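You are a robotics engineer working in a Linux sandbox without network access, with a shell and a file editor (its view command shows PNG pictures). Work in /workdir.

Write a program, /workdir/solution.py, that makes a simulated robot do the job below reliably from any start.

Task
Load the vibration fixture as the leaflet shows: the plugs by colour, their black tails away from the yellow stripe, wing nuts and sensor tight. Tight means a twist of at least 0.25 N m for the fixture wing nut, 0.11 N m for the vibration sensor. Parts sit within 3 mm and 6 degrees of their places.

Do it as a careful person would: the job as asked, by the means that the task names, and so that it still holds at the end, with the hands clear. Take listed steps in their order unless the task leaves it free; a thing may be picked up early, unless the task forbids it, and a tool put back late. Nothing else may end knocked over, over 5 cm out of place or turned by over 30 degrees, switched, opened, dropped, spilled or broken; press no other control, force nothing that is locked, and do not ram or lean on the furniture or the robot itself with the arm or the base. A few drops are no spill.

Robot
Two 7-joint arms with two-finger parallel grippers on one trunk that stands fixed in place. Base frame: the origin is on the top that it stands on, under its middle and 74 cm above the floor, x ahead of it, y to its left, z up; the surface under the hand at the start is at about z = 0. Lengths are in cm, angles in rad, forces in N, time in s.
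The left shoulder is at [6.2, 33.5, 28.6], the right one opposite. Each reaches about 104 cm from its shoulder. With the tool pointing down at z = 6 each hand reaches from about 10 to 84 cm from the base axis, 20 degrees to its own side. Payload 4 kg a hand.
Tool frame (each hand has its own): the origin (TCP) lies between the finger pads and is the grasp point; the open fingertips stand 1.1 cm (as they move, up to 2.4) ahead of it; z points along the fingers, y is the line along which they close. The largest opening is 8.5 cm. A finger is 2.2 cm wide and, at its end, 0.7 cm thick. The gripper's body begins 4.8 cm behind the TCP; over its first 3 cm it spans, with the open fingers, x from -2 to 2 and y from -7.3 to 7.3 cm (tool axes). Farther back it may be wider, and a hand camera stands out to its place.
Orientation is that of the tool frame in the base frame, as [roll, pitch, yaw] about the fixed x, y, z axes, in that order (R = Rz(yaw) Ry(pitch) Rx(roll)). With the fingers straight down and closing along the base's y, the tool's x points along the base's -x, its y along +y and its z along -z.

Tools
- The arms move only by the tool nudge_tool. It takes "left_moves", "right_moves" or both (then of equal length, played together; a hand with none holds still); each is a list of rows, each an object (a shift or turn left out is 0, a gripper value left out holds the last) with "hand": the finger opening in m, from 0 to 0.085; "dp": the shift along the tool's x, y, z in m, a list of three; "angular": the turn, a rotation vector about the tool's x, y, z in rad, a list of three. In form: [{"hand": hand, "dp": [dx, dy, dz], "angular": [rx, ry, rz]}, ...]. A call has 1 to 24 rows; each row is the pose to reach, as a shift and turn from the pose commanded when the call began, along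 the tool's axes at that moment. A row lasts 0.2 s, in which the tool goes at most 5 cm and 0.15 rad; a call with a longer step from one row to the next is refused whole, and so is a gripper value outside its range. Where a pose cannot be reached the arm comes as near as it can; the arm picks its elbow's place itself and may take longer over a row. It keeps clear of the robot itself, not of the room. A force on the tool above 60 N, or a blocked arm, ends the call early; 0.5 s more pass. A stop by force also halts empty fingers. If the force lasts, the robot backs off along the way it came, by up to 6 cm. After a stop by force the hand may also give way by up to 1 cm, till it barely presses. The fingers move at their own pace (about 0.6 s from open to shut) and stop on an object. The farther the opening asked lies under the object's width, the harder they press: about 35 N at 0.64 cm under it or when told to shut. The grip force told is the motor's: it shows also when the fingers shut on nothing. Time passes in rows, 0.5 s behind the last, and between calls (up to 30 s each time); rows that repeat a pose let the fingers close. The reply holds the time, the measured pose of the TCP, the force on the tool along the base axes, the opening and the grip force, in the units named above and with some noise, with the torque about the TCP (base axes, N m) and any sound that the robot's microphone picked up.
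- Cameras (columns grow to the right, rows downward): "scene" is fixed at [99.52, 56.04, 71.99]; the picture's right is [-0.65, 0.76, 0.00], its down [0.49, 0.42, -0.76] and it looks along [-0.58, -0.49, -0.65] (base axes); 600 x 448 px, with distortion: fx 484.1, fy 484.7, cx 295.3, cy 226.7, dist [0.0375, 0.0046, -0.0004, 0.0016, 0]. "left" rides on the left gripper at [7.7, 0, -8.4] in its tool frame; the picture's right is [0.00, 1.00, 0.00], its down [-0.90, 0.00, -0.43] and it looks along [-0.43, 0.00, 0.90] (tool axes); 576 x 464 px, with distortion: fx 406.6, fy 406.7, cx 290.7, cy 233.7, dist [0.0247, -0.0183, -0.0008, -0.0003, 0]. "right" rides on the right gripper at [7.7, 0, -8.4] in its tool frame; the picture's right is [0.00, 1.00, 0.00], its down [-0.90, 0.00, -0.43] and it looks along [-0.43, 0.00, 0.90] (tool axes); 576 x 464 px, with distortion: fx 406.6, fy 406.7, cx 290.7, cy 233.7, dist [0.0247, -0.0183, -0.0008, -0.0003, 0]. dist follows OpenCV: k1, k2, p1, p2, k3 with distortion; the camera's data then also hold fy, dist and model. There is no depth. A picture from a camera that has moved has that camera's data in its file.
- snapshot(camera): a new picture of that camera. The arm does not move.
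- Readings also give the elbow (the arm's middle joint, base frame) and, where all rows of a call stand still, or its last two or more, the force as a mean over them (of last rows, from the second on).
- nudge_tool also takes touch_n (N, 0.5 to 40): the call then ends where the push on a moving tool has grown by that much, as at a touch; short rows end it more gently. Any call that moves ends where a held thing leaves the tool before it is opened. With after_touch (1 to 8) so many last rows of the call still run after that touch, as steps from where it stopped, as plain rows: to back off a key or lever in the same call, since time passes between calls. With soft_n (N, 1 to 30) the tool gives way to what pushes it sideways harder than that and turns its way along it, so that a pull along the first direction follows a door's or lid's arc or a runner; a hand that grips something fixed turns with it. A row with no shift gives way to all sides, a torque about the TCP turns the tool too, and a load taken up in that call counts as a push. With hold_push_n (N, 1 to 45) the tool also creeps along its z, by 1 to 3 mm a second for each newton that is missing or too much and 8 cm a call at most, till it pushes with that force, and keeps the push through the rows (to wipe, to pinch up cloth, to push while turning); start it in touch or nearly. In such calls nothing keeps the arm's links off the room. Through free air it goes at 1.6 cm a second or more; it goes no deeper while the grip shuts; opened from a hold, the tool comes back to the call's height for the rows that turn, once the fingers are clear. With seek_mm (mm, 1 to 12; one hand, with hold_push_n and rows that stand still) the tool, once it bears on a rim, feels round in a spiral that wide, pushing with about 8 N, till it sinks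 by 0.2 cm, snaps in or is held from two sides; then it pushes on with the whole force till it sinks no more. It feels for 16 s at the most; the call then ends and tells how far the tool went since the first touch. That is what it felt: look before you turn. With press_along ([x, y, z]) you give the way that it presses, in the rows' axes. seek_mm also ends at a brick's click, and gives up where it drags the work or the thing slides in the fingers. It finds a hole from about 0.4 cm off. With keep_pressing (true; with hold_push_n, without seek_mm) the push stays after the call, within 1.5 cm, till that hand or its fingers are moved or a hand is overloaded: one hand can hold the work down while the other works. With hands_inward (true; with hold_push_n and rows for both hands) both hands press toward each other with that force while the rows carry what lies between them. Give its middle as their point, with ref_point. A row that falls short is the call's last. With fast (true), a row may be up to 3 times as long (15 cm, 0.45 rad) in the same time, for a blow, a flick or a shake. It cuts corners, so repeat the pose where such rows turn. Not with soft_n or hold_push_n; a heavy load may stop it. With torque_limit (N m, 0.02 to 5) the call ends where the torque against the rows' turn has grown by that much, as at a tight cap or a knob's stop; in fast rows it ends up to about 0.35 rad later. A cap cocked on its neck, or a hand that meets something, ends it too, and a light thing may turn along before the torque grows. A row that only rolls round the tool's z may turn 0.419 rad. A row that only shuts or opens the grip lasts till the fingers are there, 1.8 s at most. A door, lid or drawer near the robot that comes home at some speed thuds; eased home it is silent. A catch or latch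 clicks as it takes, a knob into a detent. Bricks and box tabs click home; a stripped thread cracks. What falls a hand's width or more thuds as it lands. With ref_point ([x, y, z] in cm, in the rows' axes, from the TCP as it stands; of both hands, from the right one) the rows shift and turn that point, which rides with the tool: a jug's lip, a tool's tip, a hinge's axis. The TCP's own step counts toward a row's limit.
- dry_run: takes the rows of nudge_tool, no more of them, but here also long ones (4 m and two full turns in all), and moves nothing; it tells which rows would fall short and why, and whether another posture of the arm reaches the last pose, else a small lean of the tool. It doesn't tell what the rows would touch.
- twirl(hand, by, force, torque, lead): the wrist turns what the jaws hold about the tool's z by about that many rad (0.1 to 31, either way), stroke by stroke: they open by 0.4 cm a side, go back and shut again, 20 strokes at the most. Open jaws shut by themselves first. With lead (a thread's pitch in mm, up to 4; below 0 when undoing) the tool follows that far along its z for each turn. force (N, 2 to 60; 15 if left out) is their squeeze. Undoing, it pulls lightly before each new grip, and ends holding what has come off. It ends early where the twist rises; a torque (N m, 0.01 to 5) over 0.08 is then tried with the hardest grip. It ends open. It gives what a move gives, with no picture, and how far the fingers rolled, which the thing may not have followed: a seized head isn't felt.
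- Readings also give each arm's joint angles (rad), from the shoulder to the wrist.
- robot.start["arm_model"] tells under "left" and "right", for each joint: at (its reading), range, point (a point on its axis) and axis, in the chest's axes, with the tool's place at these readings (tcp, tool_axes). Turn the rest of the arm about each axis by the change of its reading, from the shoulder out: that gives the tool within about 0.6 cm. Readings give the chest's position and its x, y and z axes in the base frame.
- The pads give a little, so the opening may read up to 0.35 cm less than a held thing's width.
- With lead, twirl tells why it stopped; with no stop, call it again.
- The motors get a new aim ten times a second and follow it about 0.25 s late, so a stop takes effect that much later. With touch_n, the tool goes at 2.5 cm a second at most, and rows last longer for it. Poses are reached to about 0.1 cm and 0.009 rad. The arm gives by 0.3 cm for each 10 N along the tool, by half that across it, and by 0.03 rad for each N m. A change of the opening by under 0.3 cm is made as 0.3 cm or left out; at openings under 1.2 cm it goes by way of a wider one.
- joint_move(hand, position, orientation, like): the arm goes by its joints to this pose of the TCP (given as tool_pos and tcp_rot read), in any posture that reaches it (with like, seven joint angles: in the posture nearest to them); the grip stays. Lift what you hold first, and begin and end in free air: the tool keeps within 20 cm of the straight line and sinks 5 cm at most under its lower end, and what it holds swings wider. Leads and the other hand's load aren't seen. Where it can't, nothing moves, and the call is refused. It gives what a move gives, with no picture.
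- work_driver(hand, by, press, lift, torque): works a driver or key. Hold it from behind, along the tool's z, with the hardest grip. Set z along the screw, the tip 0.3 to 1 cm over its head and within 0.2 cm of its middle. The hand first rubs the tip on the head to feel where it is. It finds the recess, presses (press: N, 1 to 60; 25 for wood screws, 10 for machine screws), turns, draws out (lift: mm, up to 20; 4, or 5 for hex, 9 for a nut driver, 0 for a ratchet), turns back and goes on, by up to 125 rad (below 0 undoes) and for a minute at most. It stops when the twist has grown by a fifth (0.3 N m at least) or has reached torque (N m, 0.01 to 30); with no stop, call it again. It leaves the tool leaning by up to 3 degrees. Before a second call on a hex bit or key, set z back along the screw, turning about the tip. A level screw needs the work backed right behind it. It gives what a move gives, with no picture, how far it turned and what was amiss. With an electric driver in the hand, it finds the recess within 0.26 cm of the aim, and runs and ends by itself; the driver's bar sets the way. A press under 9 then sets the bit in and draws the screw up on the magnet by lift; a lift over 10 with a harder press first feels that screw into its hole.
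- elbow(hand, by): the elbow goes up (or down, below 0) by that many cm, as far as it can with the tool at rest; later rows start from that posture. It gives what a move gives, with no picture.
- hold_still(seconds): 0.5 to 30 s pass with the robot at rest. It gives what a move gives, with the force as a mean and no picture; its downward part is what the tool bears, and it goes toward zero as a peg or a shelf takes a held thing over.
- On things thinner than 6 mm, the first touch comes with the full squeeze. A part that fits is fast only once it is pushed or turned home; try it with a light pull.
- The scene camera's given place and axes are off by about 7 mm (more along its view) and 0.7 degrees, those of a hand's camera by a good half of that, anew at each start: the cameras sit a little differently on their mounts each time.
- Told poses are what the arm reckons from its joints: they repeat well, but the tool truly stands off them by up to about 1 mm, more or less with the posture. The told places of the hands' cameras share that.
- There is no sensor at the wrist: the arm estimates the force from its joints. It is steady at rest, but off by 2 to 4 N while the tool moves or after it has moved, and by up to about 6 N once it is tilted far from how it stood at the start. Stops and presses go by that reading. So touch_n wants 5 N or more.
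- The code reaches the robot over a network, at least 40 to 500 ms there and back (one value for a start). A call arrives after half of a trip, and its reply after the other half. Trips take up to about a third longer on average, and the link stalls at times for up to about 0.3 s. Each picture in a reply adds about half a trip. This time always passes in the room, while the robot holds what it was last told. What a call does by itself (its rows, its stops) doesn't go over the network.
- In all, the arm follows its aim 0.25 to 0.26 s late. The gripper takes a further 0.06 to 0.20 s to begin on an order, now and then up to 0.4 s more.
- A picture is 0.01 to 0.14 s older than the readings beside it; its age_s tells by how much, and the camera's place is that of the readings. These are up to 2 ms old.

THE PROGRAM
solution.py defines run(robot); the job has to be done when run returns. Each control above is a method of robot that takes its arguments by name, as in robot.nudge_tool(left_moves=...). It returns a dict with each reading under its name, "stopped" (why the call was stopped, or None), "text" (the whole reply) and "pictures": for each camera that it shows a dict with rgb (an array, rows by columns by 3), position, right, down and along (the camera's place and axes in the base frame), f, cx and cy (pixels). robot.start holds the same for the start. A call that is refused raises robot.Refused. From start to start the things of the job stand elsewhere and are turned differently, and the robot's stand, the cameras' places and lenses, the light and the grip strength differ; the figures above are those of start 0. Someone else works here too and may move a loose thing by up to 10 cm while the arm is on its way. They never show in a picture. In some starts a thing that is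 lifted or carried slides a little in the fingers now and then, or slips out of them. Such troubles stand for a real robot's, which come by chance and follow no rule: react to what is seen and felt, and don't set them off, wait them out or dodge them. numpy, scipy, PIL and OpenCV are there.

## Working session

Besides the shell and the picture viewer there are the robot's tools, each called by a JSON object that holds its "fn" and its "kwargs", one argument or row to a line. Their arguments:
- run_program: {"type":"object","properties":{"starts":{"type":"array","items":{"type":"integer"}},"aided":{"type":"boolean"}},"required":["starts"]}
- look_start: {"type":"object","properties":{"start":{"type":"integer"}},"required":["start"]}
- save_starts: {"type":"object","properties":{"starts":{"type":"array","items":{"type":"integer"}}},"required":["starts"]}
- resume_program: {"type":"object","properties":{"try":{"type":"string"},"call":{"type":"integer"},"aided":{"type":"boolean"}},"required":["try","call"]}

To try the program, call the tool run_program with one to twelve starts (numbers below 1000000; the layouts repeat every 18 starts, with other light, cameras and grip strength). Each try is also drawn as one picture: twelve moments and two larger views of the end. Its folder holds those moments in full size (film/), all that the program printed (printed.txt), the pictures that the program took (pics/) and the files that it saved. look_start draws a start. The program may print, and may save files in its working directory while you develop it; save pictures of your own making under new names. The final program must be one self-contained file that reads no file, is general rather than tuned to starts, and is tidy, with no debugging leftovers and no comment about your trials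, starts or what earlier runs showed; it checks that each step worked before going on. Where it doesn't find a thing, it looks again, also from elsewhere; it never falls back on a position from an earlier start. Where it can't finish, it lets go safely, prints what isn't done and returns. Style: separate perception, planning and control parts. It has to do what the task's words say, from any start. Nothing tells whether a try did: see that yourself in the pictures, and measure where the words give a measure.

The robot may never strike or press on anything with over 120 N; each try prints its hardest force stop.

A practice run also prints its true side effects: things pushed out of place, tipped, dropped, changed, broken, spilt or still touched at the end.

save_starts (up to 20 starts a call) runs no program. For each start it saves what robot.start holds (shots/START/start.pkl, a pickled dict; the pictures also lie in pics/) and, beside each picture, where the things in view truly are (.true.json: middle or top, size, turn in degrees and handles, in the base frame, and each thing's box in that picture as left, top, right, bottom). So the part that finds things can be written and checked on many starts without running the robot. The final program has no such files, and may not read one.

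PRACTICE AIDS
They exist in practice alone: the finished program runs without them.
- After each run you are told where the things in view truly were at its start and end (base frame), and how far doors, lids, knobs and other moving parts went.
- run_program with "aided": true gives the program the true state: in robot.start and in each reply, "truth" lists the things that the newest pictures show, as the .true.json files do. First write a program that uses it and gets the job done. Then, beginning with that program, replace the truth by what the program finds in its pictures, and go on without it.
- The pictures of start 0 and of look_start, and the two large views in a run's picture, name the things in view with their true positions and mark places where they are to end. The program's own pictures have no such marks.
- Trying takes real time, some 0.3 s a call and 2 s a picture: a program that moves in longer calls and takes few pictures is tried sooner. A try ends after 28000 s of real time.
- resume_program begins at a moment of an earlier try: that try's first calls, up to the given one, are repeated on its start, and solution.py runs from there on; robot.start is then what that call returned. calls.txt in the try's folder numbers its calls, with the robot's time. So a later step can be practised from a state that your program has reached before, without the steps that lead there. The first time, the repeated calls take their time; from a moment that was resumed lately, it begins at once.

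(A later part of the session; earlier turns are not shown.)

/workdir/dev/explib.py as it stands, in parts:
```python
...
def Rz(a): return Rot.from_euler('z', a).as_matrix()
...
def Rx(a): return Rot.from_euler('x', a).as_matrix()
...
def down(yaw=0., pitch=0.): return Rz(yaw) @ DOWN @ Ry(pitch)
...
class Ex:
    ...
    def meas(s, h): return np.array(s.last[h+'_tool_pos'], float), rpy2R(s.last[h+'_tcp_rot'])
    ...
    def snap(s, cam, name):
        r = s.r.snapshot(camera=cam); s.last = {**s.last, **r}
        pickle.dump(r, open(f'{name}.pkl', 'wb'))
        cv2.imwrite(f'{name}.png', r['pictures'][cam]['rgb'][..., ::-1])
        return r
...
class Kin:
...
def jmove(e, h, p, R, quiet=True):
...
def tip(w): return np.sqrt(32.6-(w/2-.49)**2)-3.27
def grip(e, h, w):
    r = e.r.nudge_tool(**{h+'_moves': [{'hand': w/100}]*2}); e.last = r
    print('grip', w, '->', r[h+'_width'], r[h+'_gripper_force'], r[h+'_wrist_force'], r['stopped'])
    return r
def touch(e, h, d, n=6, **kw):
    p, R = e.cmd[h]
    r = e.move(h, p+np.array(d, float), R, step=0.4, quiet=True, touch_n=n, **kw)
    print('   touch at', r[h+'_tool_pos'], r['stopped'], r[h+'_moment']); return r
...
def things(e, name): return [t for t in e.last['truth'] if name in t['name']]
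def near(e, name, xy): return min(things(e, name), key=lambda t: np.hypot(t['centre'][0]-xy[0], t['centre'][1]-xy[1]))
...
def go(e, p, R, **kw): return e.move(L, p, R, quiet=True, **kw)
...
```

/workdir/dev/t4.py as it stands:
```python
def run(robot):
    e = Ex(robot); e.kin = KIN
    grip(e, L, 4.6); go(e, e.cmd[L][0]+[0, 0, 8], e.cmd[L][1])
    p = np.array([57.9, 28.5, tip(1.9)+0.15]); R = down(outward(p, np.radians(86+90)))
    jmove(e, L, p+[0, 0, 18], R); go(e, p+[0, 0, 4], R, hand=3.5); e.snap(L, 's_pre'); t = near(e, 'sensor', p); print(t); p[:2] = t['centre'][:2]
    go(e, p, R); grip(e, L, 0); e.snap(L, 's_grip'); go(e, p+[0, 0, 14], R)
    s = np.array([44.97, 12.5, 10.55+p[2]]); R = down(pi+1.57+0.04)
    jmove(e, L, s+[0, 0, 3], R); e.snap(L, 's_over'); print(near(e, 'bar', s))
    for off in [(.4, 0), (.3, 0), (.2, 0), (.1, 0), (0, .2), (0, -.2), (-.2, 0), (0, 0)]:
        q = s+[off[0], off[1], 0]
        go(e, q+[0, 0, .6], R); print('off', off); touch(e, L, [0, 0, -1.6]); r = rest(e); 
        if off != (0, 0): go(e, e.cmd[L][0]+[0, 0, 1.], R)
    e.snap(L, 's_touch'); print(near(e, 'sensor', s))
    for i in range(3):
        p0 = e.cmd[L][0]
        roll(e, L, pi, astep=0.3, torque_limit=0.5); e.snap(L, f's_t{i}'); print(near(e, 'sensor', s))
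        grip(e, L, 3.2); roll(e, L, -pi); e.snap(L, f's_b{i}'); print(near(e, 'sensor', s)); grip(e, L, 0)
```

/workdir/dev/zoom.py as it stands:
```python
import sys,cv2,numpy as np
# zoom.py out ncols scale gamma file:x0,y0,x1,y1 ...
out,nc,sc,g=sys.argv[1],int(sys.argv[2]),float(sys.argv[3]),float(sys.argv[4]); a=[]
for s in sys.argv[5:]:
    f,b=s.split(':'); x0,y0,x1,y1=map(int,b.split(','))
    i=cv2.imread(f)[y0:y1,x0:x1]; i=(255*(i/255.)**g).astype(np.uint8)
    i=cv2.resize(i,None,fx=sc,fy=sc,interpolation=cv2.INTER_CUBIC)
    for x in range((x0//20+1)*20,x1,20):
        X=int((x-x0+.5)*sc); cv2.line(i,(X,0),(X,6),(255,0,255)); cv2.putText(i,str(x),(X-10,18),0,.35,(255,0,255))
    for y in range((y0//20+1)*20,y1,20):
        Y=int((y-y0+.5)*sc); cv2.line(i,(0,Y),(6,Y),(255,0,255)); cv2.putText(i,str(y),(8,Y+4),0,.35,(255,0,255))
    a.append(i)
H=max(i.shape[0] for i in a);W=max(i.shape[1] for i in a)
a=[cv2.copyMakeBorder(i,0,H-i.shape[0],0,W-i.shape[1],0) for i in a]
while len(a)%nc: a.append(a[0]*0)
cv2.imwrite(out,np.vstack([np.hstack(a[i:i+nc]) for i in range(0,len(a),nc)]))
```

```bash
cd /workdir; cat > dev/t7.py <<'EOF'
import sys
def tipgrasp(t, th, rho, s1, cam):
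    a = np.radians(t['yaw']-90); u = np.array([np.cos(a), np.sin(a), 0]); foot = np.array([*t['centre'][:2], 0])-u
    d = -np.sin(th)*u-np.cos(th)*Z; x = cam*(np.cos(th)*u-np.sin(th)*Z); R = np.c_[x, np.cross(d, x), d]
    p = foot+(s1-1.1*np.cos(th)+tip(3.8)*np.sin(th))*u+(0.1+1.1*np.sin(th)+tip(3.8)*np.cos(th))*Z
    Q = Rot.from_rotvec(u*rho).as_matrix(); c = foot+0.85*Z
    p = c+Q@(p-c); R = Q@R
    low = min((p+R@[sx*1.1, sy*2.45, tip(3.8)])[2] for sx in (-1, 1) for sy in (-1, 1)); p[2] += 0.1-low
    return p, R, foot, u
def take(e, t, th, cam, s1, first=True):
    for rho in ([0, .16, -.16] if t['foot_top_z'][0] > -0.2 or t['tilt'] > 100 else [.16, -.16, .16]):
        p, R, foot, u = tipgrasp(t, th, rho, s1, cam)
        if first: jmove(e, L, p+[0, 0, 20], R); first = False
        go(e, p+[0, 0, 4], R, hand=4.9); e.snap(L, 'pre%d' % e.n); e.n += 1; t2 = near(e, 'nut', p)
        if np.hypot(*(np.array(t2['centre'])-t['centre'])[:2]) > 0.3: return take(e, t2, th, cam, s1, False)
        go(e, p+[0, 0, .6], R); go(e, p, R); r = grip(e, L, 3.3); e.snap(L, 'grip%d' % e.n)
        ok = r[L+'_width'] > 3.6 and r[L+'_gripper_force'] > 12
        print('NUT take th', th, 'rho', rho, t['tilt'], t['foot_top_z'], '->', r[L+'_width'], r[L+'_gripper_force'], r[L+'_wrist_force'], ok)
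        if ok: return p, R, foot, u
        grip(e, L, 4.9); go(e, p+[0, 0, 4], R); e.snap(L, 'miss'); t = near(e, 'nut', p)
def run(robot):
    global L
    out = sys.stdout; sys.stdout = open('log.txt', 'w')
    e = Ex(robot); e.kin = {h: Kin(robot.start, h) for h in ('left', 'right')}
    nuts = things(e, 'nut')
    jmove(e, 'right', np.array([25, -50, 42.]), down(pi-1.0))
    for n, t in enumerate(nuts):
        a = np.radians(t['yaw']-90); cam = 1 if np.sin(a) > 0 else -1
        g = take(e, t, 0, cam, 2.55)
        if g is None: go(e, e.cmd[L][0]+[0, 0, 18], e.cmd[L][1]); continue
        p, R, foot, u = g; go(e, p+[0, 0, 18], R)
        spot = np.array([52+6*n, 33, 0]); Q = Rz(-a); tw = Rx(0.17*(n == 1))
        p2 = spot+Q@(p-foot); R2 = tw@Q@R
        jmove(e, L, p2+[0, 0, 18], R2); go(e, p2+[0, 0, 1], R2); touch(e, L, [0, 0, -1.5]); grip(e, L, 4.9); go(e, p2+[0, 0, 6], R2); e.snap(L, f'reloc{n}'); t = near(e, 'nut', spot); print('NUT relocated', t)
        go(e, p2+[0, 0, 20], R2)
        g = take(e, t, np.radians(35), -1, 1.55)
        if g is None: go(e, e.cmd[L][0]+[0, 0, 18], e.cmd[L][1]); continue
        p, R, foot, u = g; go(e, p+[0, 0, 5], R)
        x = R[:, 0]*[1, 1, 0]; th2 = np.radians(40)
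        d = np.sin(th2)*u-np.cos(th2)*Z; x = -(np.cos(th2)*u+np.sin(th2)*Z); R2 = np.c_[x, np.cross(d, x), d]
        p2 = foot+[0, 4, 0]+R2@R.T@(p-foot); go(e, p2+[0, 0, 5], R2); go(e, p2+[0, 0, 1], R2); touch(e, L, [0, 0, -1.6]); print('NUT expected z', p2[2], e.meas(L)[0][2]); grip(e, L, 5.2); go(e, p2+[0, 0, 6], R2); e.snap(L, f'stand{n}')
        print('NUT result', near(e, 'nut', foot+[0, 4, 0]), np.round(foot+[0, 4, 0], 1)); go(e, p2+[0, 0, 20], R2)
    sys.stdout.flush(); sys.stdout = out
EOF
cat dev/explib.py dev/t7.py > solution.py
```

```text
(no output)
```

{"fn": "run_program", "kwargs": {
  "starts": [2,7,9,10],
  "aided": true
}}

```text
start 2: the program ran to its end; ended at 135 s after 70 calls; force stops 0; side effects: none; picture: runs/017_start2/film.png
truly, at the start (base frame, cm): fixture base middle [52.9, 8.2, 5.7], turned -107.0 degrees; plug saddle middle [76.0, 12.7, 1.8], turned -175.0 degrees; blue field plug middle [32.2, 9.9, 1.4], turned -20.0 degrees; orange field plug middle [20.6, 2.1, 1.4], turned 157.0 degrees; grey field plug middle [23.2, 20.5, 1.4], turned 12.0 degrees; plug saddle middle [77.3, 0.9, 1.8], turned -175.0 degrees; grey field plug middle [27.5, -2.4, 1.4], turned -180.0 degrees; blue field plug middle [10.8, -10.8, 1.4], turned -23.0 degrees; orange field plug middle [40.3, -10.2, 1.4], turned 159.0 degrees; clamp bar middle [74.2, -9.1, 1.0], turned 3.0 degrees; fixture wing nut middle [58.3, -10.4, 0.9], turned 133.0 degrees; fixture wing nut middle [47.2, -12.2, 0.9], turned -25.0 degrees; vibration sensor middle [36.1, -1.2, 0.9], turned 24.0 degrees; leaflet middle [49.9, -27.1, 13.3], turned 180.0 degrees; patch chart middle [42.0, -50.1, 13.3], turned 0.0 degrees
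truly, at the end (base frame, cm): fixture base middle [52.9, 8.2, 5.7], turned -107.0 degrees; plug saddle middle [76.0, 12.7, 1.8], turned -175.0 degrees; blue field plug middle [32.2, 9.9, 1.4], turned -20.0 degrees; orange field plug middle [20.6, 2.1, 1.4], turned 157.0 degrees; grey field plug middle [23.2, 20.5, 1.4], turned 12.0 degrees; plug saddle middle [77.3, 0.9, 1.8], turned -175.0 degrees; grey field plug middle [27.5, -2.4, 1.4], turned -180.0 degrees; blue field plug middle [10.8, -10.8, 1.4], turned -23.0 degrees; orange field plug middle [40.3, -10.2, 1.4], turned 159.0 degrees; clamp bar middle [74.2, -9.1, 1.0], turned 3.0 degrees; fixture wing nut middle [51.1, 37.2, 1.0], turned 78.0 degrees; fixture wing nut middle [57.2, 37.5, 1.0], turned 102.0 degrees; vibration sensor middle [36.1, -1.2, 0.9], turned 24.0 degrees; patch chart middle [42.0, -50.1, 13.3], turned 0.0 degrees

start 7: the program ran to its end; ended at 144 s after 75 calls; force stops 0; side effects: none; picture: runs/017_start7/film.png
truly, at the start (base frame, cm): fixture base middle [45.6, 2.0, 5.7], turned -176.0 degrees; plug saddle middle [56.9, 16.3, 1.8], turned -11.0 degrees; blue field plug middle [38.9, 18.2, 1.4], turned 152.0 degrees; orange field plug middle [29.7, 6.1, 1.4], turned -20.0 degrees; grey field plug middle [9.4, 0.2, 1.4], turned -179.0 degrees; plug saddle middle [71.8, 4.7, 1.8], turned -175.0 degrees; grey field plug middle [23.1, 3.3, 1.4], turned 173.0 degrees; blue field plug middle [16.6, -18.5, 1.4], turned 144.0 degrees; orange field plug middle [19.8, -9.2, 1.4], turned -99.0 degrees; clamp bar middle [77.0, -6.3, 1.0], turned 172.0 degrees; fixture wing nut middle [59.8, -4.0, 0.9], turned -78.0 degrees; fixture wing nut middle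 [36.4, -9.3, 0.9], turned -26.0 degrees; vibration sensor middle [29.8, -4.7, 0.9], turned 142.0 degrees; leaflet middle [48.9, -27.3, 13.3], turned 179.0 degrees; patch chart middle [42.0, -50.1, 13.3], turned 0.0 degrees
truly, at the end (base frame, cm): fixture base middle [45.6, 2.0, 5.7], turned -176.0 degrees; plug saddle middle [56.9, 16.3, 1.8], turned -11.0 degrees; blue field plug middle [38.9, 18.2, 1.4], turned 152.0 degrees; orange field plug middle [29.7, 6.1, 1.4], turned -20.0 degrees; grey field plug middle [9.4, 0.2, 1.4], turned -179.0 degrees; plug saddle middle [71.8, 4.7, 1.8], turned -175.0 degrees; grey field plug middle [23.1, 3.3, 1.4], turned 173.0 degrees; blue field plug middle [16.6, -18.5, 1.4], turned 144.0 degrees; orange field plug middle [19.8, -9.2, 1.4], turned -99.0 degrees; clamp bar middle [77.0, -6.3, 1.0], turned 172.0 degrees; fixture wing nut middle [53.0, 33.8, 0.8], turned 94.0 degrees; fixture wing nut middle [57.2, 37.5, 1.0], turned 108.0 degrees; vibration sensor middle [29.8, -4.7, 0.9], turned 142.0 degrees; patch chart middle [42.0, -50.1, 13.3], turned 0.0 degrees

start 9: the program ran to its end; ended at 170 s after 75 calls; force stops 0; side effects: none; picture: runs/017_start9/film.png
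truly, at the start (base frame, cm): fixture base middle [48.0, 5.0, 5.7], turned -180.0 degrees; plug saddle middle [71.5, 25.7, 1.8], turned -161.0 degrees; blue field plug middle [41.3, 24.8, 1.4], turned 93.0 degrees; orange field plug middle [23.5, 8.0, 1.4], turned 122.0 degrees; grey field plug middle [27.1, 19.7, 1.4], turned -83.0 degrees; plug saddle middle [73.7, 8.9, 1.8], turned -173.0 degrees; grey field plug middle [23.2, -8.8, 1.4], turned -168.0 degrees; blue field plug middle [11.2, 8.5, 1.4], turned -61.0 degrees; orange field plug middle [32.2, -1.4, 1.4], turned -12.0 degrees; clamp bar middle [74.1, -21.7, 1.0], turned 112.0 degrees; fixture wing nut middle [63.0, -0.9, 0.9], turned 157.0 degrees; fixture wing nut middle [53.5, -5.0, 0.9], turned 22.0 degrees; vibration sensor middle [41.4, -8.3, 0.9], turned 180.0 degrees; leaflet middle [42.7, -26.7, 13.3], turned 178.0 degrees; patch chart middle [42.0, -50.1, 13.3], turned 0.0 degrees
truly, at the end (base frame, cm): fixture base middle [48.0, 5.0, 5.7], turned -180.0 degrees; plug saddle middle [71.5, 25.7, 1.8], turned -161.0 degrees; blue field plug middle [41.3, 24.8, 1.4], turned 93.0 degrees; orange field plug middle [23.5, 8.0, 1.4], turned 122.0 degrees; grey field plug middle [27.1, 19.7, 1.4], turned -83.0 degrees; plug saddle middle [73.7, 8.9, 1.8], turned -173.0 degrees; grey field plug middle [23.2, -8.8, 1.4], turned -168.0 degrees; blue field plug middle [11.2, 8.5, 1.4], turned -61.0 degrees; orange field plug middle [32.2, -1.4, 1.4], turned -12.0 degrees; clamp bar middle [74.1, -21.7, 1.0], turned 112.0 degrees; fixture wing nut middle [53.0, 33.8, 0.8], turned 94.0 degrees; fixture wing nut middle [57.3, 36.7, 1.0], turned 148.0 degrees; vibration sensor middle [41.4, -8.3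, 0.9], turned 180.0 degrees; patch chart middle [42.0, -50.1, 13.3], turned 0.0 degrees

start 10: the program ran to its end; ended at 124 s after 89 calls; force stops 0; side effects: none; picture: runs/017_start10/film.png
truly, at the start (base frame, cm): fixture base middle [50.0, 13.6, 5.7], turned -104.0 degrees; plug saddle middle [75.0, 20.8, 1.8], turned -10.0 degrees; blue field plug middle [37.7, 7.5, 1.4], turned 6.0 degrees; orange field plug middle [24.5, 11.9, 1.4], turned -139.0 degrees; grey field plug middle [13.6, 6.2, 1.4], turned 63.0 degrees; plug saddle middle [74.7, -10.6, 1.8], turned 164.0 degrees; grey field plug middle [26.9, -7.7, 1.4], turned 175.0 degrees; blue field plug middle [11.9, -3.6, 1.4], turned -158.0 degrees; orange field plug middle [35.8, -4.4, 1.4], turned 130.0 degrees; clamp bar middle [74.2, 2.0, 1.0], turned 18.0 degrees; fixture wing nut middle [57.4, -6.8, 0.9], turned 132.0 degrees; fixture wing nut middle [49.8, -7.3, 0.9], turned 47.0 degrees; vibration sensor middle [43.8, -5.2, 0.9], turned -76.0 degrees; leaflet middle [46.8, -27.1, 13.3], turned 180.0 degrees; patch chart middle [42.0, -50.1, 13.3], turned 0.0 degrees
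truly, at the end (base frame, cm): fixture base middle [50.0, 13.6, 5.7], turned -104.0 degrees; plug saddle middle [75.0, 20.8, 1.8], turned -10.0 degrees; blue field plug middle [37.7, 7.5, 1.4], turned 6.0 degrees; orange field plug middle [24.5, 11.9, 1.4], turned -139.0 degrees; grey field plug middle [13.6, 6.2, 1.4], turned 63.0 degrees; plug saddle middle [74.7, -10.6, 1.8], turned 164.0 degrees; grey field plug middle [26.9, -7.7, 1.4], turned 175.0 degrees; blue field plug middle [11.9, -3.6, 1.4], turned -158.0 degrees; orange field plug middle [35.8, -4.4, 1.4], turned 130.0 degrees; clamp bar middle [74.2, 2.0, 1.0], turned 18.0 degrees; fixture wing nut middle [53.0, 32.3, 0.8], turned 86.0 degrees; fixture wing nut middle [59.1, 32.8, 0.8], turned 88.0 degrees; vibration sensor middle [43.8, -5.2, 0.9], turned -76.0 degrees; patch chart middle [42.0, -50.1, 13.3], turned 0.0 degrees
```

```bash
cd /workdir; for d in runs/017*; do echo $d; grep "NUT\|REFUSED\|left the" $d/log.txt | sed "s/{'name': 'fixture wing nut', //; s/'size': [^]]*\], //" | cut -c1-140; done
```

```text
runs/017_start10
NUT take th 0 rho 0 90 [0.0, 1.7] -> 3.88 18.2 [-0.8, -0.8, -0.5] True
NUT relocated 'centre': [53.0, 32.8, 0.8], 'yaw': 89.0, 'tilt': 90, 'foot_top_z': [-0.6, 2.3]}
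NUT take th 0.6108652381980153 rho 0.16 90 [-0.6, 2.3] -> 3.31 1.3 [-0.2, -0.6, 3.8] False
NUT take th 0.6108652381980153 rho -0.16 90 [-0.6, 2.3] -> 3.31 0.0 [-0.8, -0.1, 2.1] False
NUT take th 0.6108652381980153 rho 0.16 90 [-0.6, 2.3] -> 3.34 0.0 [0.4, -1.1, 2.9] False
NUT take th 0 rho 0 90 [0.0, 1.7] -> 3.88 18.0 [0.5, -0.4, 0.4] True
NUT relocated 'centre': [59.1, 33.2, 0.8], 'yaw': 90.0, 'tilt': 90, 'foot_top_z': [-0.6, 2.3]}
REFUSED left [60.04682276 32.92366048 22.94310874] it found no way there; nothing moved [ 0.03  1.47  0.14  0.06 -0.    2.01  3.02] 17.75
NUT take th 0.6108652381980153 rho 0.16 90 [-0.6, 2.3] -> 3.31 0.4 [0.5, -0.5, 2.5] False
NUT take th 0.6108652381980153 rho -0.16 90 [-0.6, 2.3] -> 3.31 0.0 [-0.5, -0.9, 0.9] False
NUT take th 0.6108652381980153 rho 0.16 90 [-0.6, 2.3] -> 3.31 0.1 [0.0, -0.5, 2.5] False
runs/017_start2
NUT take th 0 rho 0 90 [0.0, 1.7] -> 3.88 18.1 [0.5, 0.1, -0.1] True
NUT relocated 'centre': [53.0, 33.3, 0.8], 'yaw': 90.0, 'tilt': 90, 'foot_top_z': [-0.6, 2.3]}
NUT take th 0.6108652381980153 rho 0.16 90 [-0.6, 2.3] -> 3.28 0.1 [2.9, -0.4, 0.3] False
NUT take th 0.6108652381980153 rho -0.16 90 [-0.6, 2.3] -> 3.88 18.7 [3.5, -1.5, -0.6] True
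NUT expected z 2.643884331195622 2.71
NUT result 'centre': [51.1, 37.2, 1.0], 'yaw': 78.0, 'tilt': 0, 'foot_top_z': [0.0, 2.1]} [52.  37.5  0. ]
NUT take th 0 rho 0 90 [0.0, 1.7] -> 3.88 18.2 [1.3, 1.8, 1.5] True
NUT relocated 'centre': [59.2, 33.2, 0.8], 'yaw': 89.0, 'tilt': 90, 'foot_top_z': [-0.6, 2.3]}
REFUSED left [60.14185577 32.90717823 22.94310874] it found no way there; nothing moved [0.04 1.45 0.13 0.06 0.02 2.01 3.02] 18.71
NUT take th 0.6108652381980153 rho 0.16 90 [-0.6, 2.3] -> 3.88 18.6 [1.5, -0.9, 3.0] True
NUT expected z 2.643884331195618 2.65
NUT result 'centre': [57.2, 37.5, 1.0], 'yaw': 102.0, 'tilt': 0, 'foot_top_z': [0.0, 2.1]} [58.2 37.2  0. ]
runs/017_start7
NUT take th 0 rho 0 90 [0.0, 1.7] -> 3.88 17.3 [-1.3, -0.3, 0.8] True
NUT relocated 'centre': [53.0, 33.3, 0.8], 'yaw': 90.0, 'tilt': 90, 'foot_top_z': [-0.6, 2.3]}
NUT take th 0.6108652381980153 rho 0.16 90 [-0.6, 2.3] -> 3.29 0.1 [1.5, -2.4, 0.0] False
NUT take th 0.6108652381980153 rho -0.16 90 [-0.6, 2.3] -> 3.36 1.6 [0.7, -1.5, 4.9] False
NUT take th 0.6108652381980153 rho 0.16 90 [-0.6, 2.2] -> 3.33 0.0 [0.3, -1.5, 0.1] False
NUT take th 0 rho 0 90 [0.0, 1.7] -> 3.88 17.6 [-1.1, -0.8, 0.8] True
NUT relocated 'centre': [59.2, 33.1, 0.8], 'yaw': 89.0, 'tilt': 90, 'foot_top_z': [-0.6, 2.2]}
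REFUSED left [60.14185577 32.80717823 22.94310874] it found no way there; nothing moved [0.04 1.45 0.13 0.06 0.01 2.01 3.02] 16.99
NUT take th 0.6108652381980153 rho 0.16 90 [-0.6, 2.2] -> 3.88 17.9 [0.9, -2.0, 0.4] True
NUT expected z 2.643884331195618 2.61
NUT result 'centre': [57.2, 37.5, 1.0], 'yaw': 108.0, 'tilt': 0, 'foot_top_z': [0.0, 2.1]} [58.2 37.1  0. ]
runs/017_start9
NUT take th 0 rho 0 90 [0.0, 1.7] -> 3.88 17.5 [0.2, -3.1, 0.7] True
NUT relocated 'centre': [53.0, 33.3, 0.8], 'yaw': 90.0, 'tilt': 90, 'foot_top_z': [-0.6, 2.3]}
NUT take th 0.6108652381980153 rho 0.16 90 [-0.6, 2.3] -> 3.27 0.1 [-0.8, -0.5, -0.2] False
NUT take th 0.6108652381980153 rho -0.16 90 [-0.6, 2.3] -> 3.12 6.2 [-0.3, -2.4, 6.3] False
NUT take th 0.6108652381980153 rho 0.16 90 [-0.6, 2.3] -> 3.34 0.0 [-1.1, -0.6, 0.2] False
NUT take th 0 rho 0 90 [0.0, 1.7] -> 3.88 17.2 [-2.1, -0.5, 1.7] True
NUT relocated 'centre': [59.1, 33.2, 0.8], 'yaw': 88.0, 'tilt': 90, 'foot_top_z': [-0.6, 2.3]}
REFUSED left [60.03660187 32.89078518 22.94310874] it found no way there; nothing moved [0.05 1.4  0.11 0.06 0.05 2.01 3.02] 15.97
NUT take th 0.6108652381980153 rho 0.16 90 [-0.6, 2.3] -> 3.88 17.6 [-1.6, -0.8, 2.1] True
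NUT expected z 2.643884331195622 2.55
NUT result 'centre': [57.3, 36.7, 1.0], 'yaw': 148.0, 'tilt': 0, 'foot_top_z': [0.0, 2.1]} [58.1 37.2  0. ]
```

```bash
cd /workdir/runs; ls 017_start7 017_start10 | tr '\n' ' '; python ../dev/zoom.py z.png 4 1.7 0.7 $(for f in 017_start7/pre1 017_start7/grip2 017_start7/pre2 017_start7/grip3 017_start10/pre1 017_start10/grip2 017_start10/pre2 017_start10/grip3 017_start2/pre1 017_start2/grip2 017_start2/pre2 017_start2/grip3; do echo $f.png:205,170,405,350; done)
```

```text
017_start10: calls.txt film film.png grip1.pkl grip1.png grip2.pkl grip2.png grip3.pkl grip3.png grip4.pkl grip4.png grip5.pkl grip5.png grip6.pkl grip6.png grip7.pkl grip7.png grip8.pkl grip8.png log.txt miss.pkl miss.png pics pre0.pkl pre0.png pre1.pkl pre1.png pre2.pkl pre2.png pre3.pkl pre3.png pre4.pkl pre4.png pre5.pkl pre5.png pre6.pkl pre6.png pre7.pkl pre7.png printed.txt reloc0.pkl reloc0.png reloc1.pkl reloc1.png solution.py  017_start7: calls.txt film film.png grip1.pkl grip1.png grip2.pkl grip2.png grip3.pkl grip3.png grip4.pkl grip4.png grip5.pkl grip5.png grip6.pkl grip6.png log.txt miss.pkl miss.png pics pre0.pkl pre0.png pre1.pkl pre1.png pre2.pkl pre2.png pre3.pkl pre3.png pre4.pkl pre4.png pre5.pkl pre5.png printed.txt reloc0.pkl reloc0.png reloc1.pkl reloc1.png solution.py stand1.pkl stand1.png 
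```

View /workdir/runs/z.png

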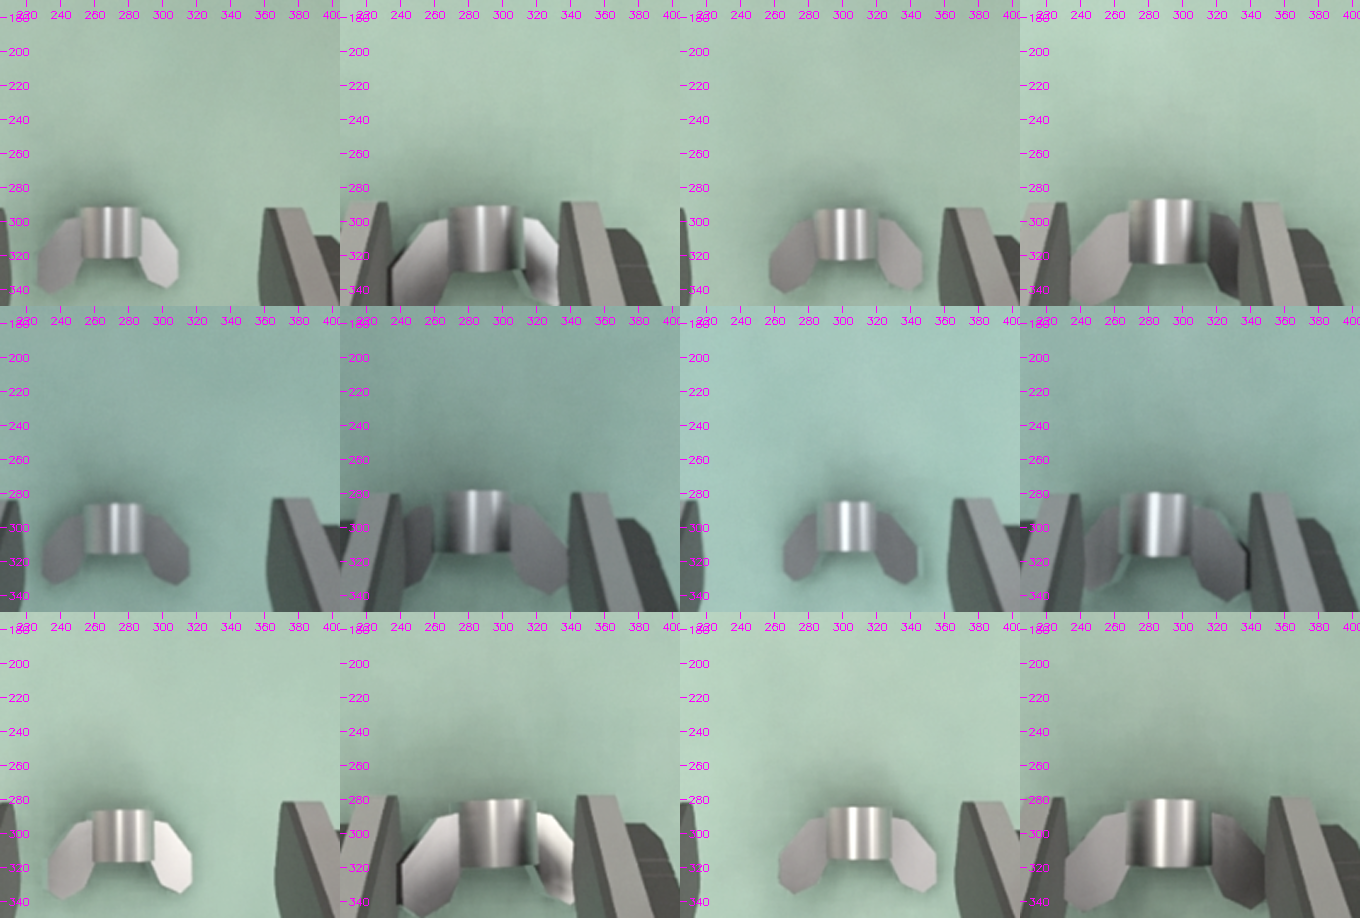

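```bash
cd /workdir; cat > dev/t8.py <<'EOF'
import sys
def tipgrasp(t, th, rho, sc, cam):
    a = np.radians(t['yaw']-90); u = np.array([np.cos(a), np.sin(a), 0]); foot = np.array([*t['centre'][:2], 0])-u
    if t['tilt'] > 100: foot = foot-0.1*u
    d = -np.sin(th)*u-np.cos(th)*Z; x = cam*(np.cos(th)*u-np.sin(th)*Z); R = np.c_[x, np.cross(d, x), d]
    p = foot+(sc+tip(3.8)*np.sin(th))*u+(0.1+1.1*np.sin(th)+tip(3.8)*np.cos(th))*Z
    Q = Rot.from_rotvec(u*rho).as_matrix(); c = foot+0.85*Z
    p = c+Q@(p-c); R = Q@R
    low = min((p+R@[sx*1.1, sy*2.45, tip(3.8)])[2] for sx in (-1, 1) for sy in (-1, 1)); p[2] += 0.03-low
    return p, R, foot, u
def take(e, t, th, cam, sc, first=True, rhos=None):
    for rho in rhos or ([0, .2, -.2] if t['foot_top_z'][0] > -0.2 or t['tilt'] > 100 else [.2, -.2, .2]):
        p, R, foot, u = tipgrasp(t, th, rho, sc, cam)
        if first: jmove(e, L, p+[0, 0, 20], R); first = False
        go(e, p+[0, 0, 4], R, hand=4.9); e.snap(L, 'pre%d' % e.n); e.n += 1; t2 = near(e, 'nut', p)
        if np.hypot(*(np.array(t2['centre'])-t['centre'])[:2]) > 0.3: return take(e, t2, th, cam, sc, False)
        go(e, p+[0, 0, .6], R); go(e, p, R); r = grip(e, L, 3.3); e.snap(L, 'grip%d' % e.n)
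        ok = r[L+'_width'] > 3.6 and r[L+'_gripper_force'] > 12
        print('NUT take', e.n, 'rho', rho, t['tilt'], t['foot_top_z'], '->', r[L+'_width'], r[L+'_gripper_force'], r[L+'_wrist_force'], ok)
        if ok: e.rho = rho; return p, R, foot, u
        grip(e, L, 4.9); go(e, p+[0, 0, 4], R); e.snap(L, 'miss'); t = near(e, 'nut', p)
def run(robot):
    global L
    out = sys.stdout; sys.stdout = open('log.txt', 'w')
    e = Ex(robot); e.kin = {h: Kin(robot.start, h) for h in ('left', 'right')}
    nuts = things(e, 'nut')
    jmove(e, 'right', np.array([25, -50, 42.]), down(pi-1.0))
    for n, t in enumerate(nuts):
        a = np.radians(t['yaw']-90); cam = 1 if np.sin(a) > 0 else -1
        g = take(e, t, 0, cam, 2.0)
        if g is None: go(e, e.cmd[L][0]+[0, 0, 18], e.cmd[L][1]); continue
        p, R, foot, u = g; go(e, p+[0, 0, 18], R)
        spot = np.array([50, 33, 0]); Q = Rz(-pi/2-a)
        p2 = spot+Q@(p-foot); R2 = Q@R
        jmove(e, L, p2+[0, 0, 18], R2); go(e, p2+[0, 0, 1], R2); touch(e, L, [0, 0, -1.5]); rhos = None
        for k in range(3):
            grip(e, L, 4.9); go(e, p2+[0, 0, 4], R2); e.snap(L, f'reloc{n}'); t = near(e, 'nut', spot); print('NUT relocated', t)
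            if k == 0: go(e, p2+[0, 0, 20], R2)
            g = take(e, t, 0.1*(k == 2), 1, 2.0, k == 0, rhos)
            if g is None: break
            p2, R2 = g[:2]; rhos = [e.rho, -e.rho, e.rho]
        if g is None: go(e, e.cmd[L][0]+[0, 0, 18], e.cmd[L][1]); continue
        p, R, foot, u = g; go(e, p+[0, 0, 5], R); grip(e, L, 0); th2 = np.radians(63)
        d = np.sin(th2)*u-np.cos(th2)*Z; x = (np.cos(th2)*u+np.sin(th2)*Z); R2 = np.c_[x, np.cross(d, x), d]
        spot = foot+[-7+14*n, 0, 0]
        p2 = spot+R2@R.T@(p-foot); go(e, p2+[0, 0, 5], R2); go(e, p2+[0, 0, 1], R2); touch(e, L, [0, 0, -1.6]); print('NUT expected z', p2[2], e.meas(L)[0][2]); e.snap(L, f'down{n}'); grip(e, L, 5.2); go(e, p2+[0, 0, 6], R2); go(e, spot+[0, 0, 20], R); e.snap(L, f'stand{n}')
        print('NUT result', near(e, 'nut', spot), np.round(spot, 1))
    sys.stdout.flush(); sys.stdout = out
EOF
cat dev/explib.py dev/t8.py > solution.py
```

```text
(no output)
```

{"fn": "run_program", "kwargs": {
  "starts": [2,3,7],
  "aided": true
}}

```text
start 2: the program ran to its end; ended at 166 s after 125 calls; force stops 0; side effects: none; picture: runs/018_start2/film.png
truly, at the start (base frame, cm): fixture base middle [52.9, 8.2, 5.7], turned -107.0 degrees; plug saddle middle [76.0, 12.7, 1.8], turned -175.0 degrees; blue field plug middle [32.2, 9.9, 1.4], turned -20.0 degrees; orange field plug middle [20.6, 2.1, 1.4], turned 157.0 degrees; grey field plug middle [23.2, 20.5, 1.4], turned 12.0 degrees; plug saddle middle [77.3, 0.9, 1.8], turned -175.0 degrees; grey field plug middle [27.5, -2.4, 1.4], turned -180.0 degrees; blue field plug middle [10.8, -10.8, 1.4], turned -23.0 degrees; orange field plug middle [40.3, -10.2, 1.4], turned 159.0 degrees; clamp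 bar middle [74.2, -9.1, 1.0], turned 3.0 degrees; fixture wing nut middle [58.3, -10.4, 0.9], turned 133.0 degrees; fixture wing nut middle [47.2, -12.2, 0.9], turned -25.0 degrees; vibration sensor middle [36.1, -1.2, 0.9], turned 24.0 degrees; leaflet middle [49.9, -27.1, 13.3], turned 180.0 degrees; patch chart middle [42.0, -50.1, 13.3], turned 0.0 degrees
truly, at the end (base frame, cm): fixture base middle [52.9, 8.2, 5.7], turned -107.0 degrees; plug saddle middle [76.0, 12.7, 1.8], turned -175.0 degrees; blue field plug middle [32.2, 9.9, 1.4], turned -20.0 degrees; orange field plug middle [20.6, 2.1, 1.4], turned 157.0 degrees; grey field plug middle [23.2, 20.5, 1.4], turned 12.0 degrees; plug saddle middle [77.3, 0.9, 1.8], turned -175.0 degrees; grey field plug middle [27.5, -2.4, 1.4], turned -180.0 degrees; blue field plug middle [10.8, -10.8, 1.4], turned -23.0 degrees; orange field plug middle [40.3, -10.2, 1.4], turned 159.0 degrees; clamp bar middle [74.2, -9.1, 1.0], turned 3.0 degrees; fixture wing nut middle [47.4, 32.8, 0.8], turned -13.0 degrees; fixture wing nut middle [51.4, 36.0, 0.8], turned -21.0 degrees; vibration sensor middle [36.1, -1.2, 0.9], turned 24.0 degrees; patch chart middle [42.0, -50.1, 13.3], turned 0.0 degrees

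start 3: the program ran to its end; ended at 174 s after 89 calls; force stops 0; side effects: none; picture: runs/018_start3/film.png
truly, at the start (base frame, cm): fixture base middle [51.9, 7.4, 5.7], turned 170.0 degrees; plug saddle middle [70.3, 27.4, 1.8], turned -28.0 degrees; blue field plug middle [36.0, 8.1, 1.4], turned 178.0 degrees; orange field plug middle [37.7, 22.4, 1.4], turned -66.0 degrees; grey field plug middle [26.1, 8.7, 1.4], turned 42.0 degrees; plug saddle middle [76.7, 6.1, 1.8], turned -130.0 degrees; grey field plug middle [31.1, -15.9, 1.4], turned -153.0 degrees; blue field plug middle [16.0, 9.9, 1.4], turned -150.0 degrees; orange field plug middle [36.7, -5.2, 1.4], turned 172.0 degrees; clamp bar middle [80.8, -10.5, 1.0], turned -166.0 degrees; fixture wing nut middle [61.0, -5.3, 0.9], turned -137.0 degrees; fixture wing nut middle [59.1, -12.7, 0.9], turned 53.0 degrees; vibration sensor middle [48.1, -8.5, 0.9], turned 10.0 degrees; leaflet middle [60.6, -26.9, 13.3], turned -179.0 degrees; patch chart middle [47.0, -50.1, 13.3], turned 0.0 degrees
truly, at the end (base frame, cm): fixture base middle [51.9, 7.4, 5.7], turned 170.0 degrees; plug saddle middle [70.3, 27.4, 1.8], turned -28.0 degrees; blue field plug middle [36.0, 8.1, 1.4], turned 178.0 degrees; orange field plug middle [37.7, 22.4, 1.4], turned -66.0 degrees; grey field plug middle [26.1, 8.7, 1.4], turned 42.0 degrees; plug saddle middle [76.7, 6.1, 1.8], turned -130.0 degrees; grey field plug middle [31.1, -15.9, 1.4], turned -153.0 degrees; blue field plug middle [16.0, 9.9, 1.4], turned -150.0 degrees; orange field plug middle [36.7, -5.2, 1.4], turned 172.0 degrees; clamp bar middle [80.8, -10.5, 1.0], turned -166.0 degrees; fixture wing nut middle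 [50.5, 32.1, 0.8], turned -5.0 degrees; fixture wing nut middle [48.1, 36.3, 0.8], turned 16.0 degrees; vibration sensor middle [48.1, -8.5, 0.9], turned 10.0 degrees; patch chart middle [47.0, -50.1, 13.3], turned 0.0 degrees

start 7: the program ran to its end; ended at 145 s after 89 calls; force stops 0; side effects: none; picture: runs/018_start7/film.png
truly, at the start (base frame, cm): fixture base middle [45.6, 2.0, 5.7], turned -176.0 degrees; plug saddle middle [56.9, 16.3, 1.8], turned -11.0 degrees; blue field plug middle [38.9, 18.2, 1.4], turned 152.0 degrees; orange field plug middle [29.7, 6.1, 1.4], turned -20.0 degrees; grey field plug middle [9.4, 0.2, 1.4], turned -179.0 degrees; plug saddle middle [71.8, 4.7, 1.8], turned -175.0 degrees; grey field plug middle [23.1, 3.3, 1.4], turned 173.0 degrees; blue field plug middle [16.6, -18.5, 1.4], turned 144.0 degrees; orange field plug middle [19.8, -9.2, 1.4], turned -99.0 degrees; clamp bar middle [77.0, -6.3, 1.0], turned 172.0 degrees; fixture wing nut middle [59.8, -4.0, 0.9], turned -78.0 degrees; fixture wing nut middle [36.4, -9.3, 0.9], turned -26.0 degrees; vibration sensor middle [29.8, -4.7, 0.9], turned 142.0 degrees; leaflet middle [48.9, -27.3, 13.3], turned 179.0 degrees; patch chart middle [42.0, -50.1, 13.3], turned 0.0 degrees
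truly, at the end (base frame, cm): fixture base middle [45.6, 2.0, 5.7], turned -176.0 degrees; plug saddle middle [56.9, 16.3, 1.8], turned -11.0 degrees; blue field plug middle [38.9, 18.2, 1.4], turned 152.0 degrees; orange field plug middle [29.7, 6.1, 1.4], turned -20.0 degrees; grey field plug middle [9.4, 0.2, 1.4], turned -179.0 degrees; plug saddle middle [71.8, 4.7, 1.8], turned -175.0 degrees; grey field plug middle [23.1, 3.3, 1.4], turned 173.0 degrees; blue field plug middle [16.6, -18.5, 1.4], turned 144.0 degrees; orange field plug middle [19.8, -9.2, 1.4], turned -99.0 degrees; clamp bar middle [77.0, -6.3, 1.0], turned 172.0 degrees; fixture wing nut middle [50.5, 31.9, 0.8], turned -2.0 degrees; fixture wing nut middle [48.8, 34.1, 1.0], turned 72.0 degrees; vibration sensor middle [29.8, -4.7, 0.9], turned 142.0 degrees; patch chart middle [42.0, -50.1, 13.3], turned 0.0 degrees
```

```bash
cd /workdir; for d in runs/018*; do echo $d; grep "NUT\|REFUSED\|left the" $d/log.txt | sed "s/{'name': 'fixture wing nut', //; s/'size': [^]]*\], //" | cut -c1-140; done
```

```text
runs/018_start2
NUT take 1 rho 0 90 [0.0, 1.7] -> 3.88 18.5 [1.7, 0.5, 3.1] True
NUT relocated 'centre': [49.7, 32.1, 0.8], 'yaw': 1.0, 'tilt': 90, 'foot_top_z': [-0.6, 2.3]}
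NUT take 2 rho 0.2 90 [-0.6, 2.3] -> 3.25 8.7 [-1.5, 0.2, 8.3] False
NUT take 3 rho -0.2 90 [-0.6, 2.3] -> 3.28 0.3 [3.8, 0.2, 0.4] False
NUT take 4 rho 0.2 90 [-0.6, 2.3] -> 3.92 18.9 [1.1, 0.1, 0.6] True
NUT relocated 'centre': [49.3, 32.1, 0.8], 'yaw': -2.0, 'tilt': 90, 'foot_top_z': [-0.6, 2.3]}
NUT take 5 rho 0.2 90 [-0.6, 2.3] -> 3.92 19.1 [1.5, -0.1, 1.1] True
NUT relocated 'centre': [49.3, 32.2, 0.8], 'yaw': -4.0, 'tilt': 90, 'foot_top_z': [-0.6, 2.3]}
NUT take 6 rho 0.2 90 [-0.6, 2.3] -> 3.08 5.3 [1.7, 0.7, 10.9] False
NUT take 7 rho -0.2 90 [-0.6, 2.2] -> 3.35 0.6 [3.9, 0.4, 1.1] False
NUT take 8 rho 0.2 90 [-0.6, 2.3] -> 3.28 4.8 [3.1, -0.4, 6.7] False
NUT take 9 rho 0 90 [0.0, 1.7] -> 3.88 18.5 [0.2, 0.2, 0.3] True
NUT relocated 'centre': [48.3, 32.6, 0.8], 'yaw': -6.0, 'tilt': 90, 'foot_top_z': [-0.6, 2.3]}
grip 3.3 -> 3.35 2.5 [0.8, 2.6, 2.8] stopped in row 2 (left hand): the held thing left the tool; the commanded pose is now the measured one
NUT take 10 rho 0.2 90 [-0.6, 2.3] -> 3.35 2.5 [0.8, 2.6, 2.8] False
NUT take 11 rho -0.2 90 [-0.6, 2.3] -> 3.28 0.1 [1.0, 0.9, 1.0] False
NUT take 12 rho 0.2 90 [-0.6, 2.3] -> 3.28 0.1 [0.8, 1.5, 4.1] False
runs/018_start3
NUT take 1 rho 0 90 [0.0, 1.7] -> 3.88 21.4 [-2.3, -1.0, -1.7] True
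NUT relocated 'centre': [50.3, 32.0, 0.8], 'yaw': 0.0, 'tilt': 90, 'foot_top_z': [-0.6, 2.3]}
NUT take 2 rho 0.2 90 [-0.6, 2.3] -> 3.27 0.0 [-3.0, -2.1, -1.5] False
grip 3.3 -> 3.08 0.1 [-0.7, -1.5, 0.3] stopped in row 2 (left hand): the held thing left the tool; the commanded pose is now the measured on
NUT take 3 rho -0.2 90 [-0.6, 2.3] -> 3.08 0.1 [-0.7, -1.5, 0.3] False
NUT take 4 rho 0.2 90 [-0.6, 2.3] -> 3.31 0.0 [-2.3, -1.8, 0.3] False
REFUSED left [ 59.89863551 -13.30181502  22.29280218] it found no way there; nothing moved [ 0.61  1.37  0.46  0.06 -0.6   2.01 -3.02] 11.51
NUT take 5 rho 0 90 [0.0, 1.7] -> 3.88 22.9 [-0.6, -1.2, -2.3] True
NUT relocated 'centre': [51.0, 32.1, 0.8], 'yaw': -1.0, 'tilt': 90, 'foot_top_z': [-0.6, 2.3]}
grip 3.3 -> 3.27 0.1 [-1.8, -1.1, 0.9] stopped in row 2 (left hand): the held thing left the tool; the commanded pose is now the measured on
NUT take 6 rho 0.2 90 [-0.6, 2.3] -> 3.27 0.1 [-1.8, -1.1, 0.9] False
NUT take 7 rho -0.2 90 [-0.6, 2.3] -> 3.27 0.0 [-2.4, -1.4, 0.4] False
NUT take 8 rho 0.2 90 [-0.6, 2.3] -> 3.27 0.1 [-1.8, -2.5, 2.4] False
runs/018_start7
NUT take 1 rho 0 90 [0.0, 1.7] -> 3.88 18.3 [-1.0, 0.2, -0.3] True
NUT relocated 'centre': [50.4, 31.9, 0.8], 'yaw': 0.0, 'tilt': 90, 'foot_top_z': [-0.6, 2.3]}
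NUT take 2 rho 0.2 90 [-0.6, 2.3] -> 3.29 0.1 [-0.9, 0.0, 1.1] False
grip 3.3 -> 3.36 0.6 [0.2, 0.3, 1.4] stopped in row 2 (left hand): the held thing left the tool; the commanded pose is now the measured one
NUT take 3 rho -0.2 90 [-0.6, 2.2] -> 3.36 0.6 [0.2, 0.3, 1.4] False
NUT take 4 rho 0.2 90 [-0.6, 2.3] -> 3.36 0.1 [-0.7, 1.3, -0.3] False
NUT take 5 rho 0 90 [0.0, 1.7] -> 3.88 18.0 [-0.3, -0.1, 0.5] True
NUT relocated 'centre': [50.8, 31.9, 0.8], 'yaw': 1.0, 'tilt': 90, 'foot_top_z': [-0.6, 2.2]}
grip 3.3 -> 3.44 0.2 [-0.4, 0.8, 1.6] stopped in row 2 (left hand): the held thing left the tool; the commanded pose is now the measured one
NUT take 6 rho 0.2 90 [-0.6, 2.2] -> 3.44 0.2 [-0.4, 0.8, 1.6] False
NUT take 7 rho -0.2 90 [-0.6, 2.3] -> 3.33 0.0 [0.5, 0.4, 0.0] False
NUT take 8 rho 0.2 90 [-0.6, 2.3] -> 3.36 1.2 [0.3, 1.1, 2.6] False
```

```bash
cd /workdir/runs; python ../dev/zoom.py z.png 4 1.6 0.6 $(for f in 018_start7/pre1 018_start7/grip2 018_start7/pre2 018_start7/grip3 018_start3/pre1 018_start3/grip2 018_start3/pre2 018_start3/grip3 018_start2/pre1 018_start2/grip2 018_start2/pre3 018_start2/grip4; do echo $f.png:185,170,395,350; done)
```

```text
(no output)
```

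View /workdir/runs/z.png

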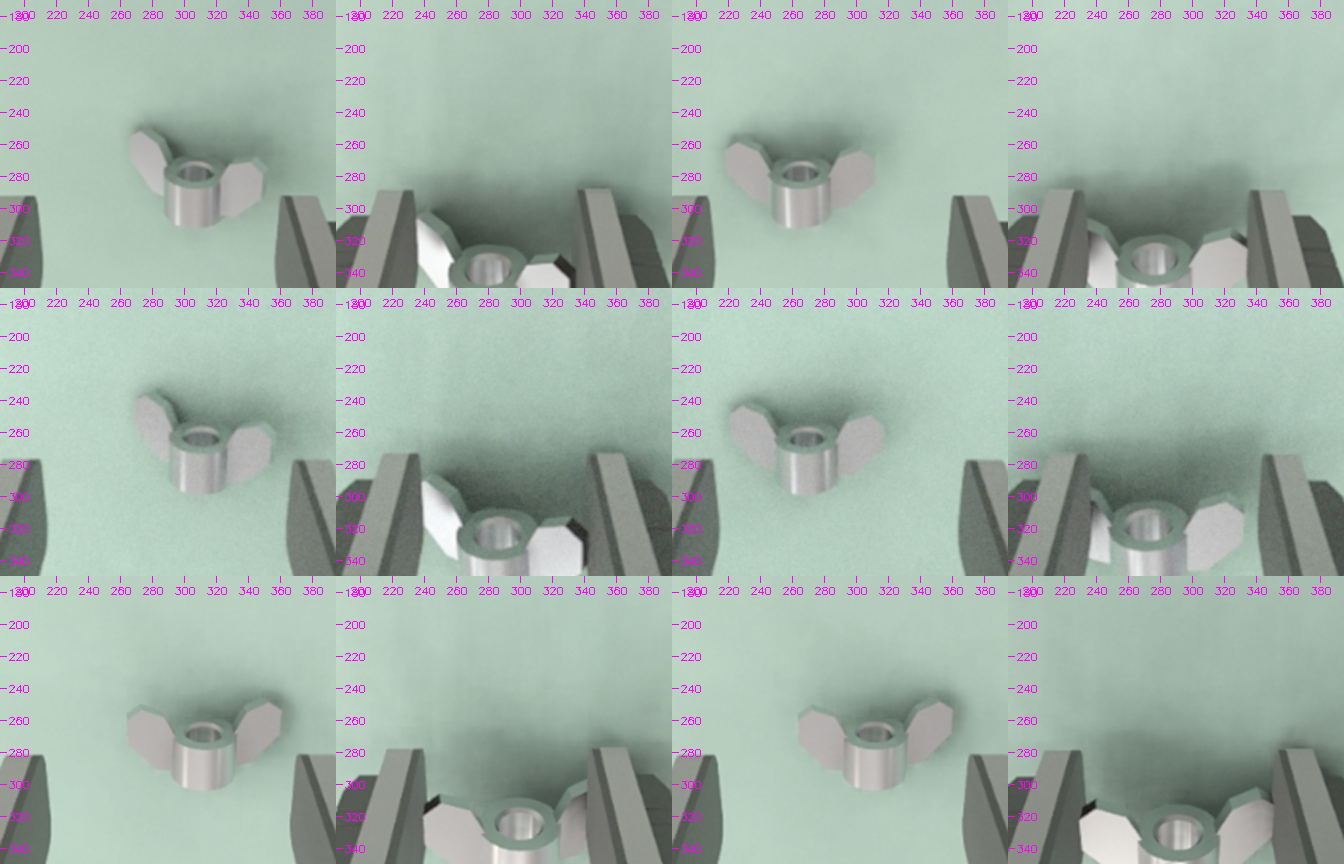

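```bash
cd /workdir; python - <<'EOF'
s=open('dev/t8.py').read()
s=s.replace("[0, .2, -.2]","[0, .11, -.11]").replace("[.2, -.2, .2]","[.11, -.11, .11, -.11]")
s=s.replace("go(e, p+[0, 0, .6], R); go(e, p, R); r = grip(e, L, 3.3)","go(e, p+[0, 0, .5], R); touch(e, L, [0, 0, -1.2]); z0 = e.meas(L)[0][2]; print('NUT touch', round(z0-p[2], 2), e.last[L+'_wrist_force']); go(e, np.r_[p[:2], z0-0.02], R); r = grip(e, L, 3.3)")
s=s.replace("hand=4.9","hand=4.6").replace("grip(e, L, 4.9)","grip(e, L, 4.6)")
open('dev/t8.py','w').write(s)
EOF
cat dev/explib.py dev/t8.py > solution.py
```

```text
(no output)
```

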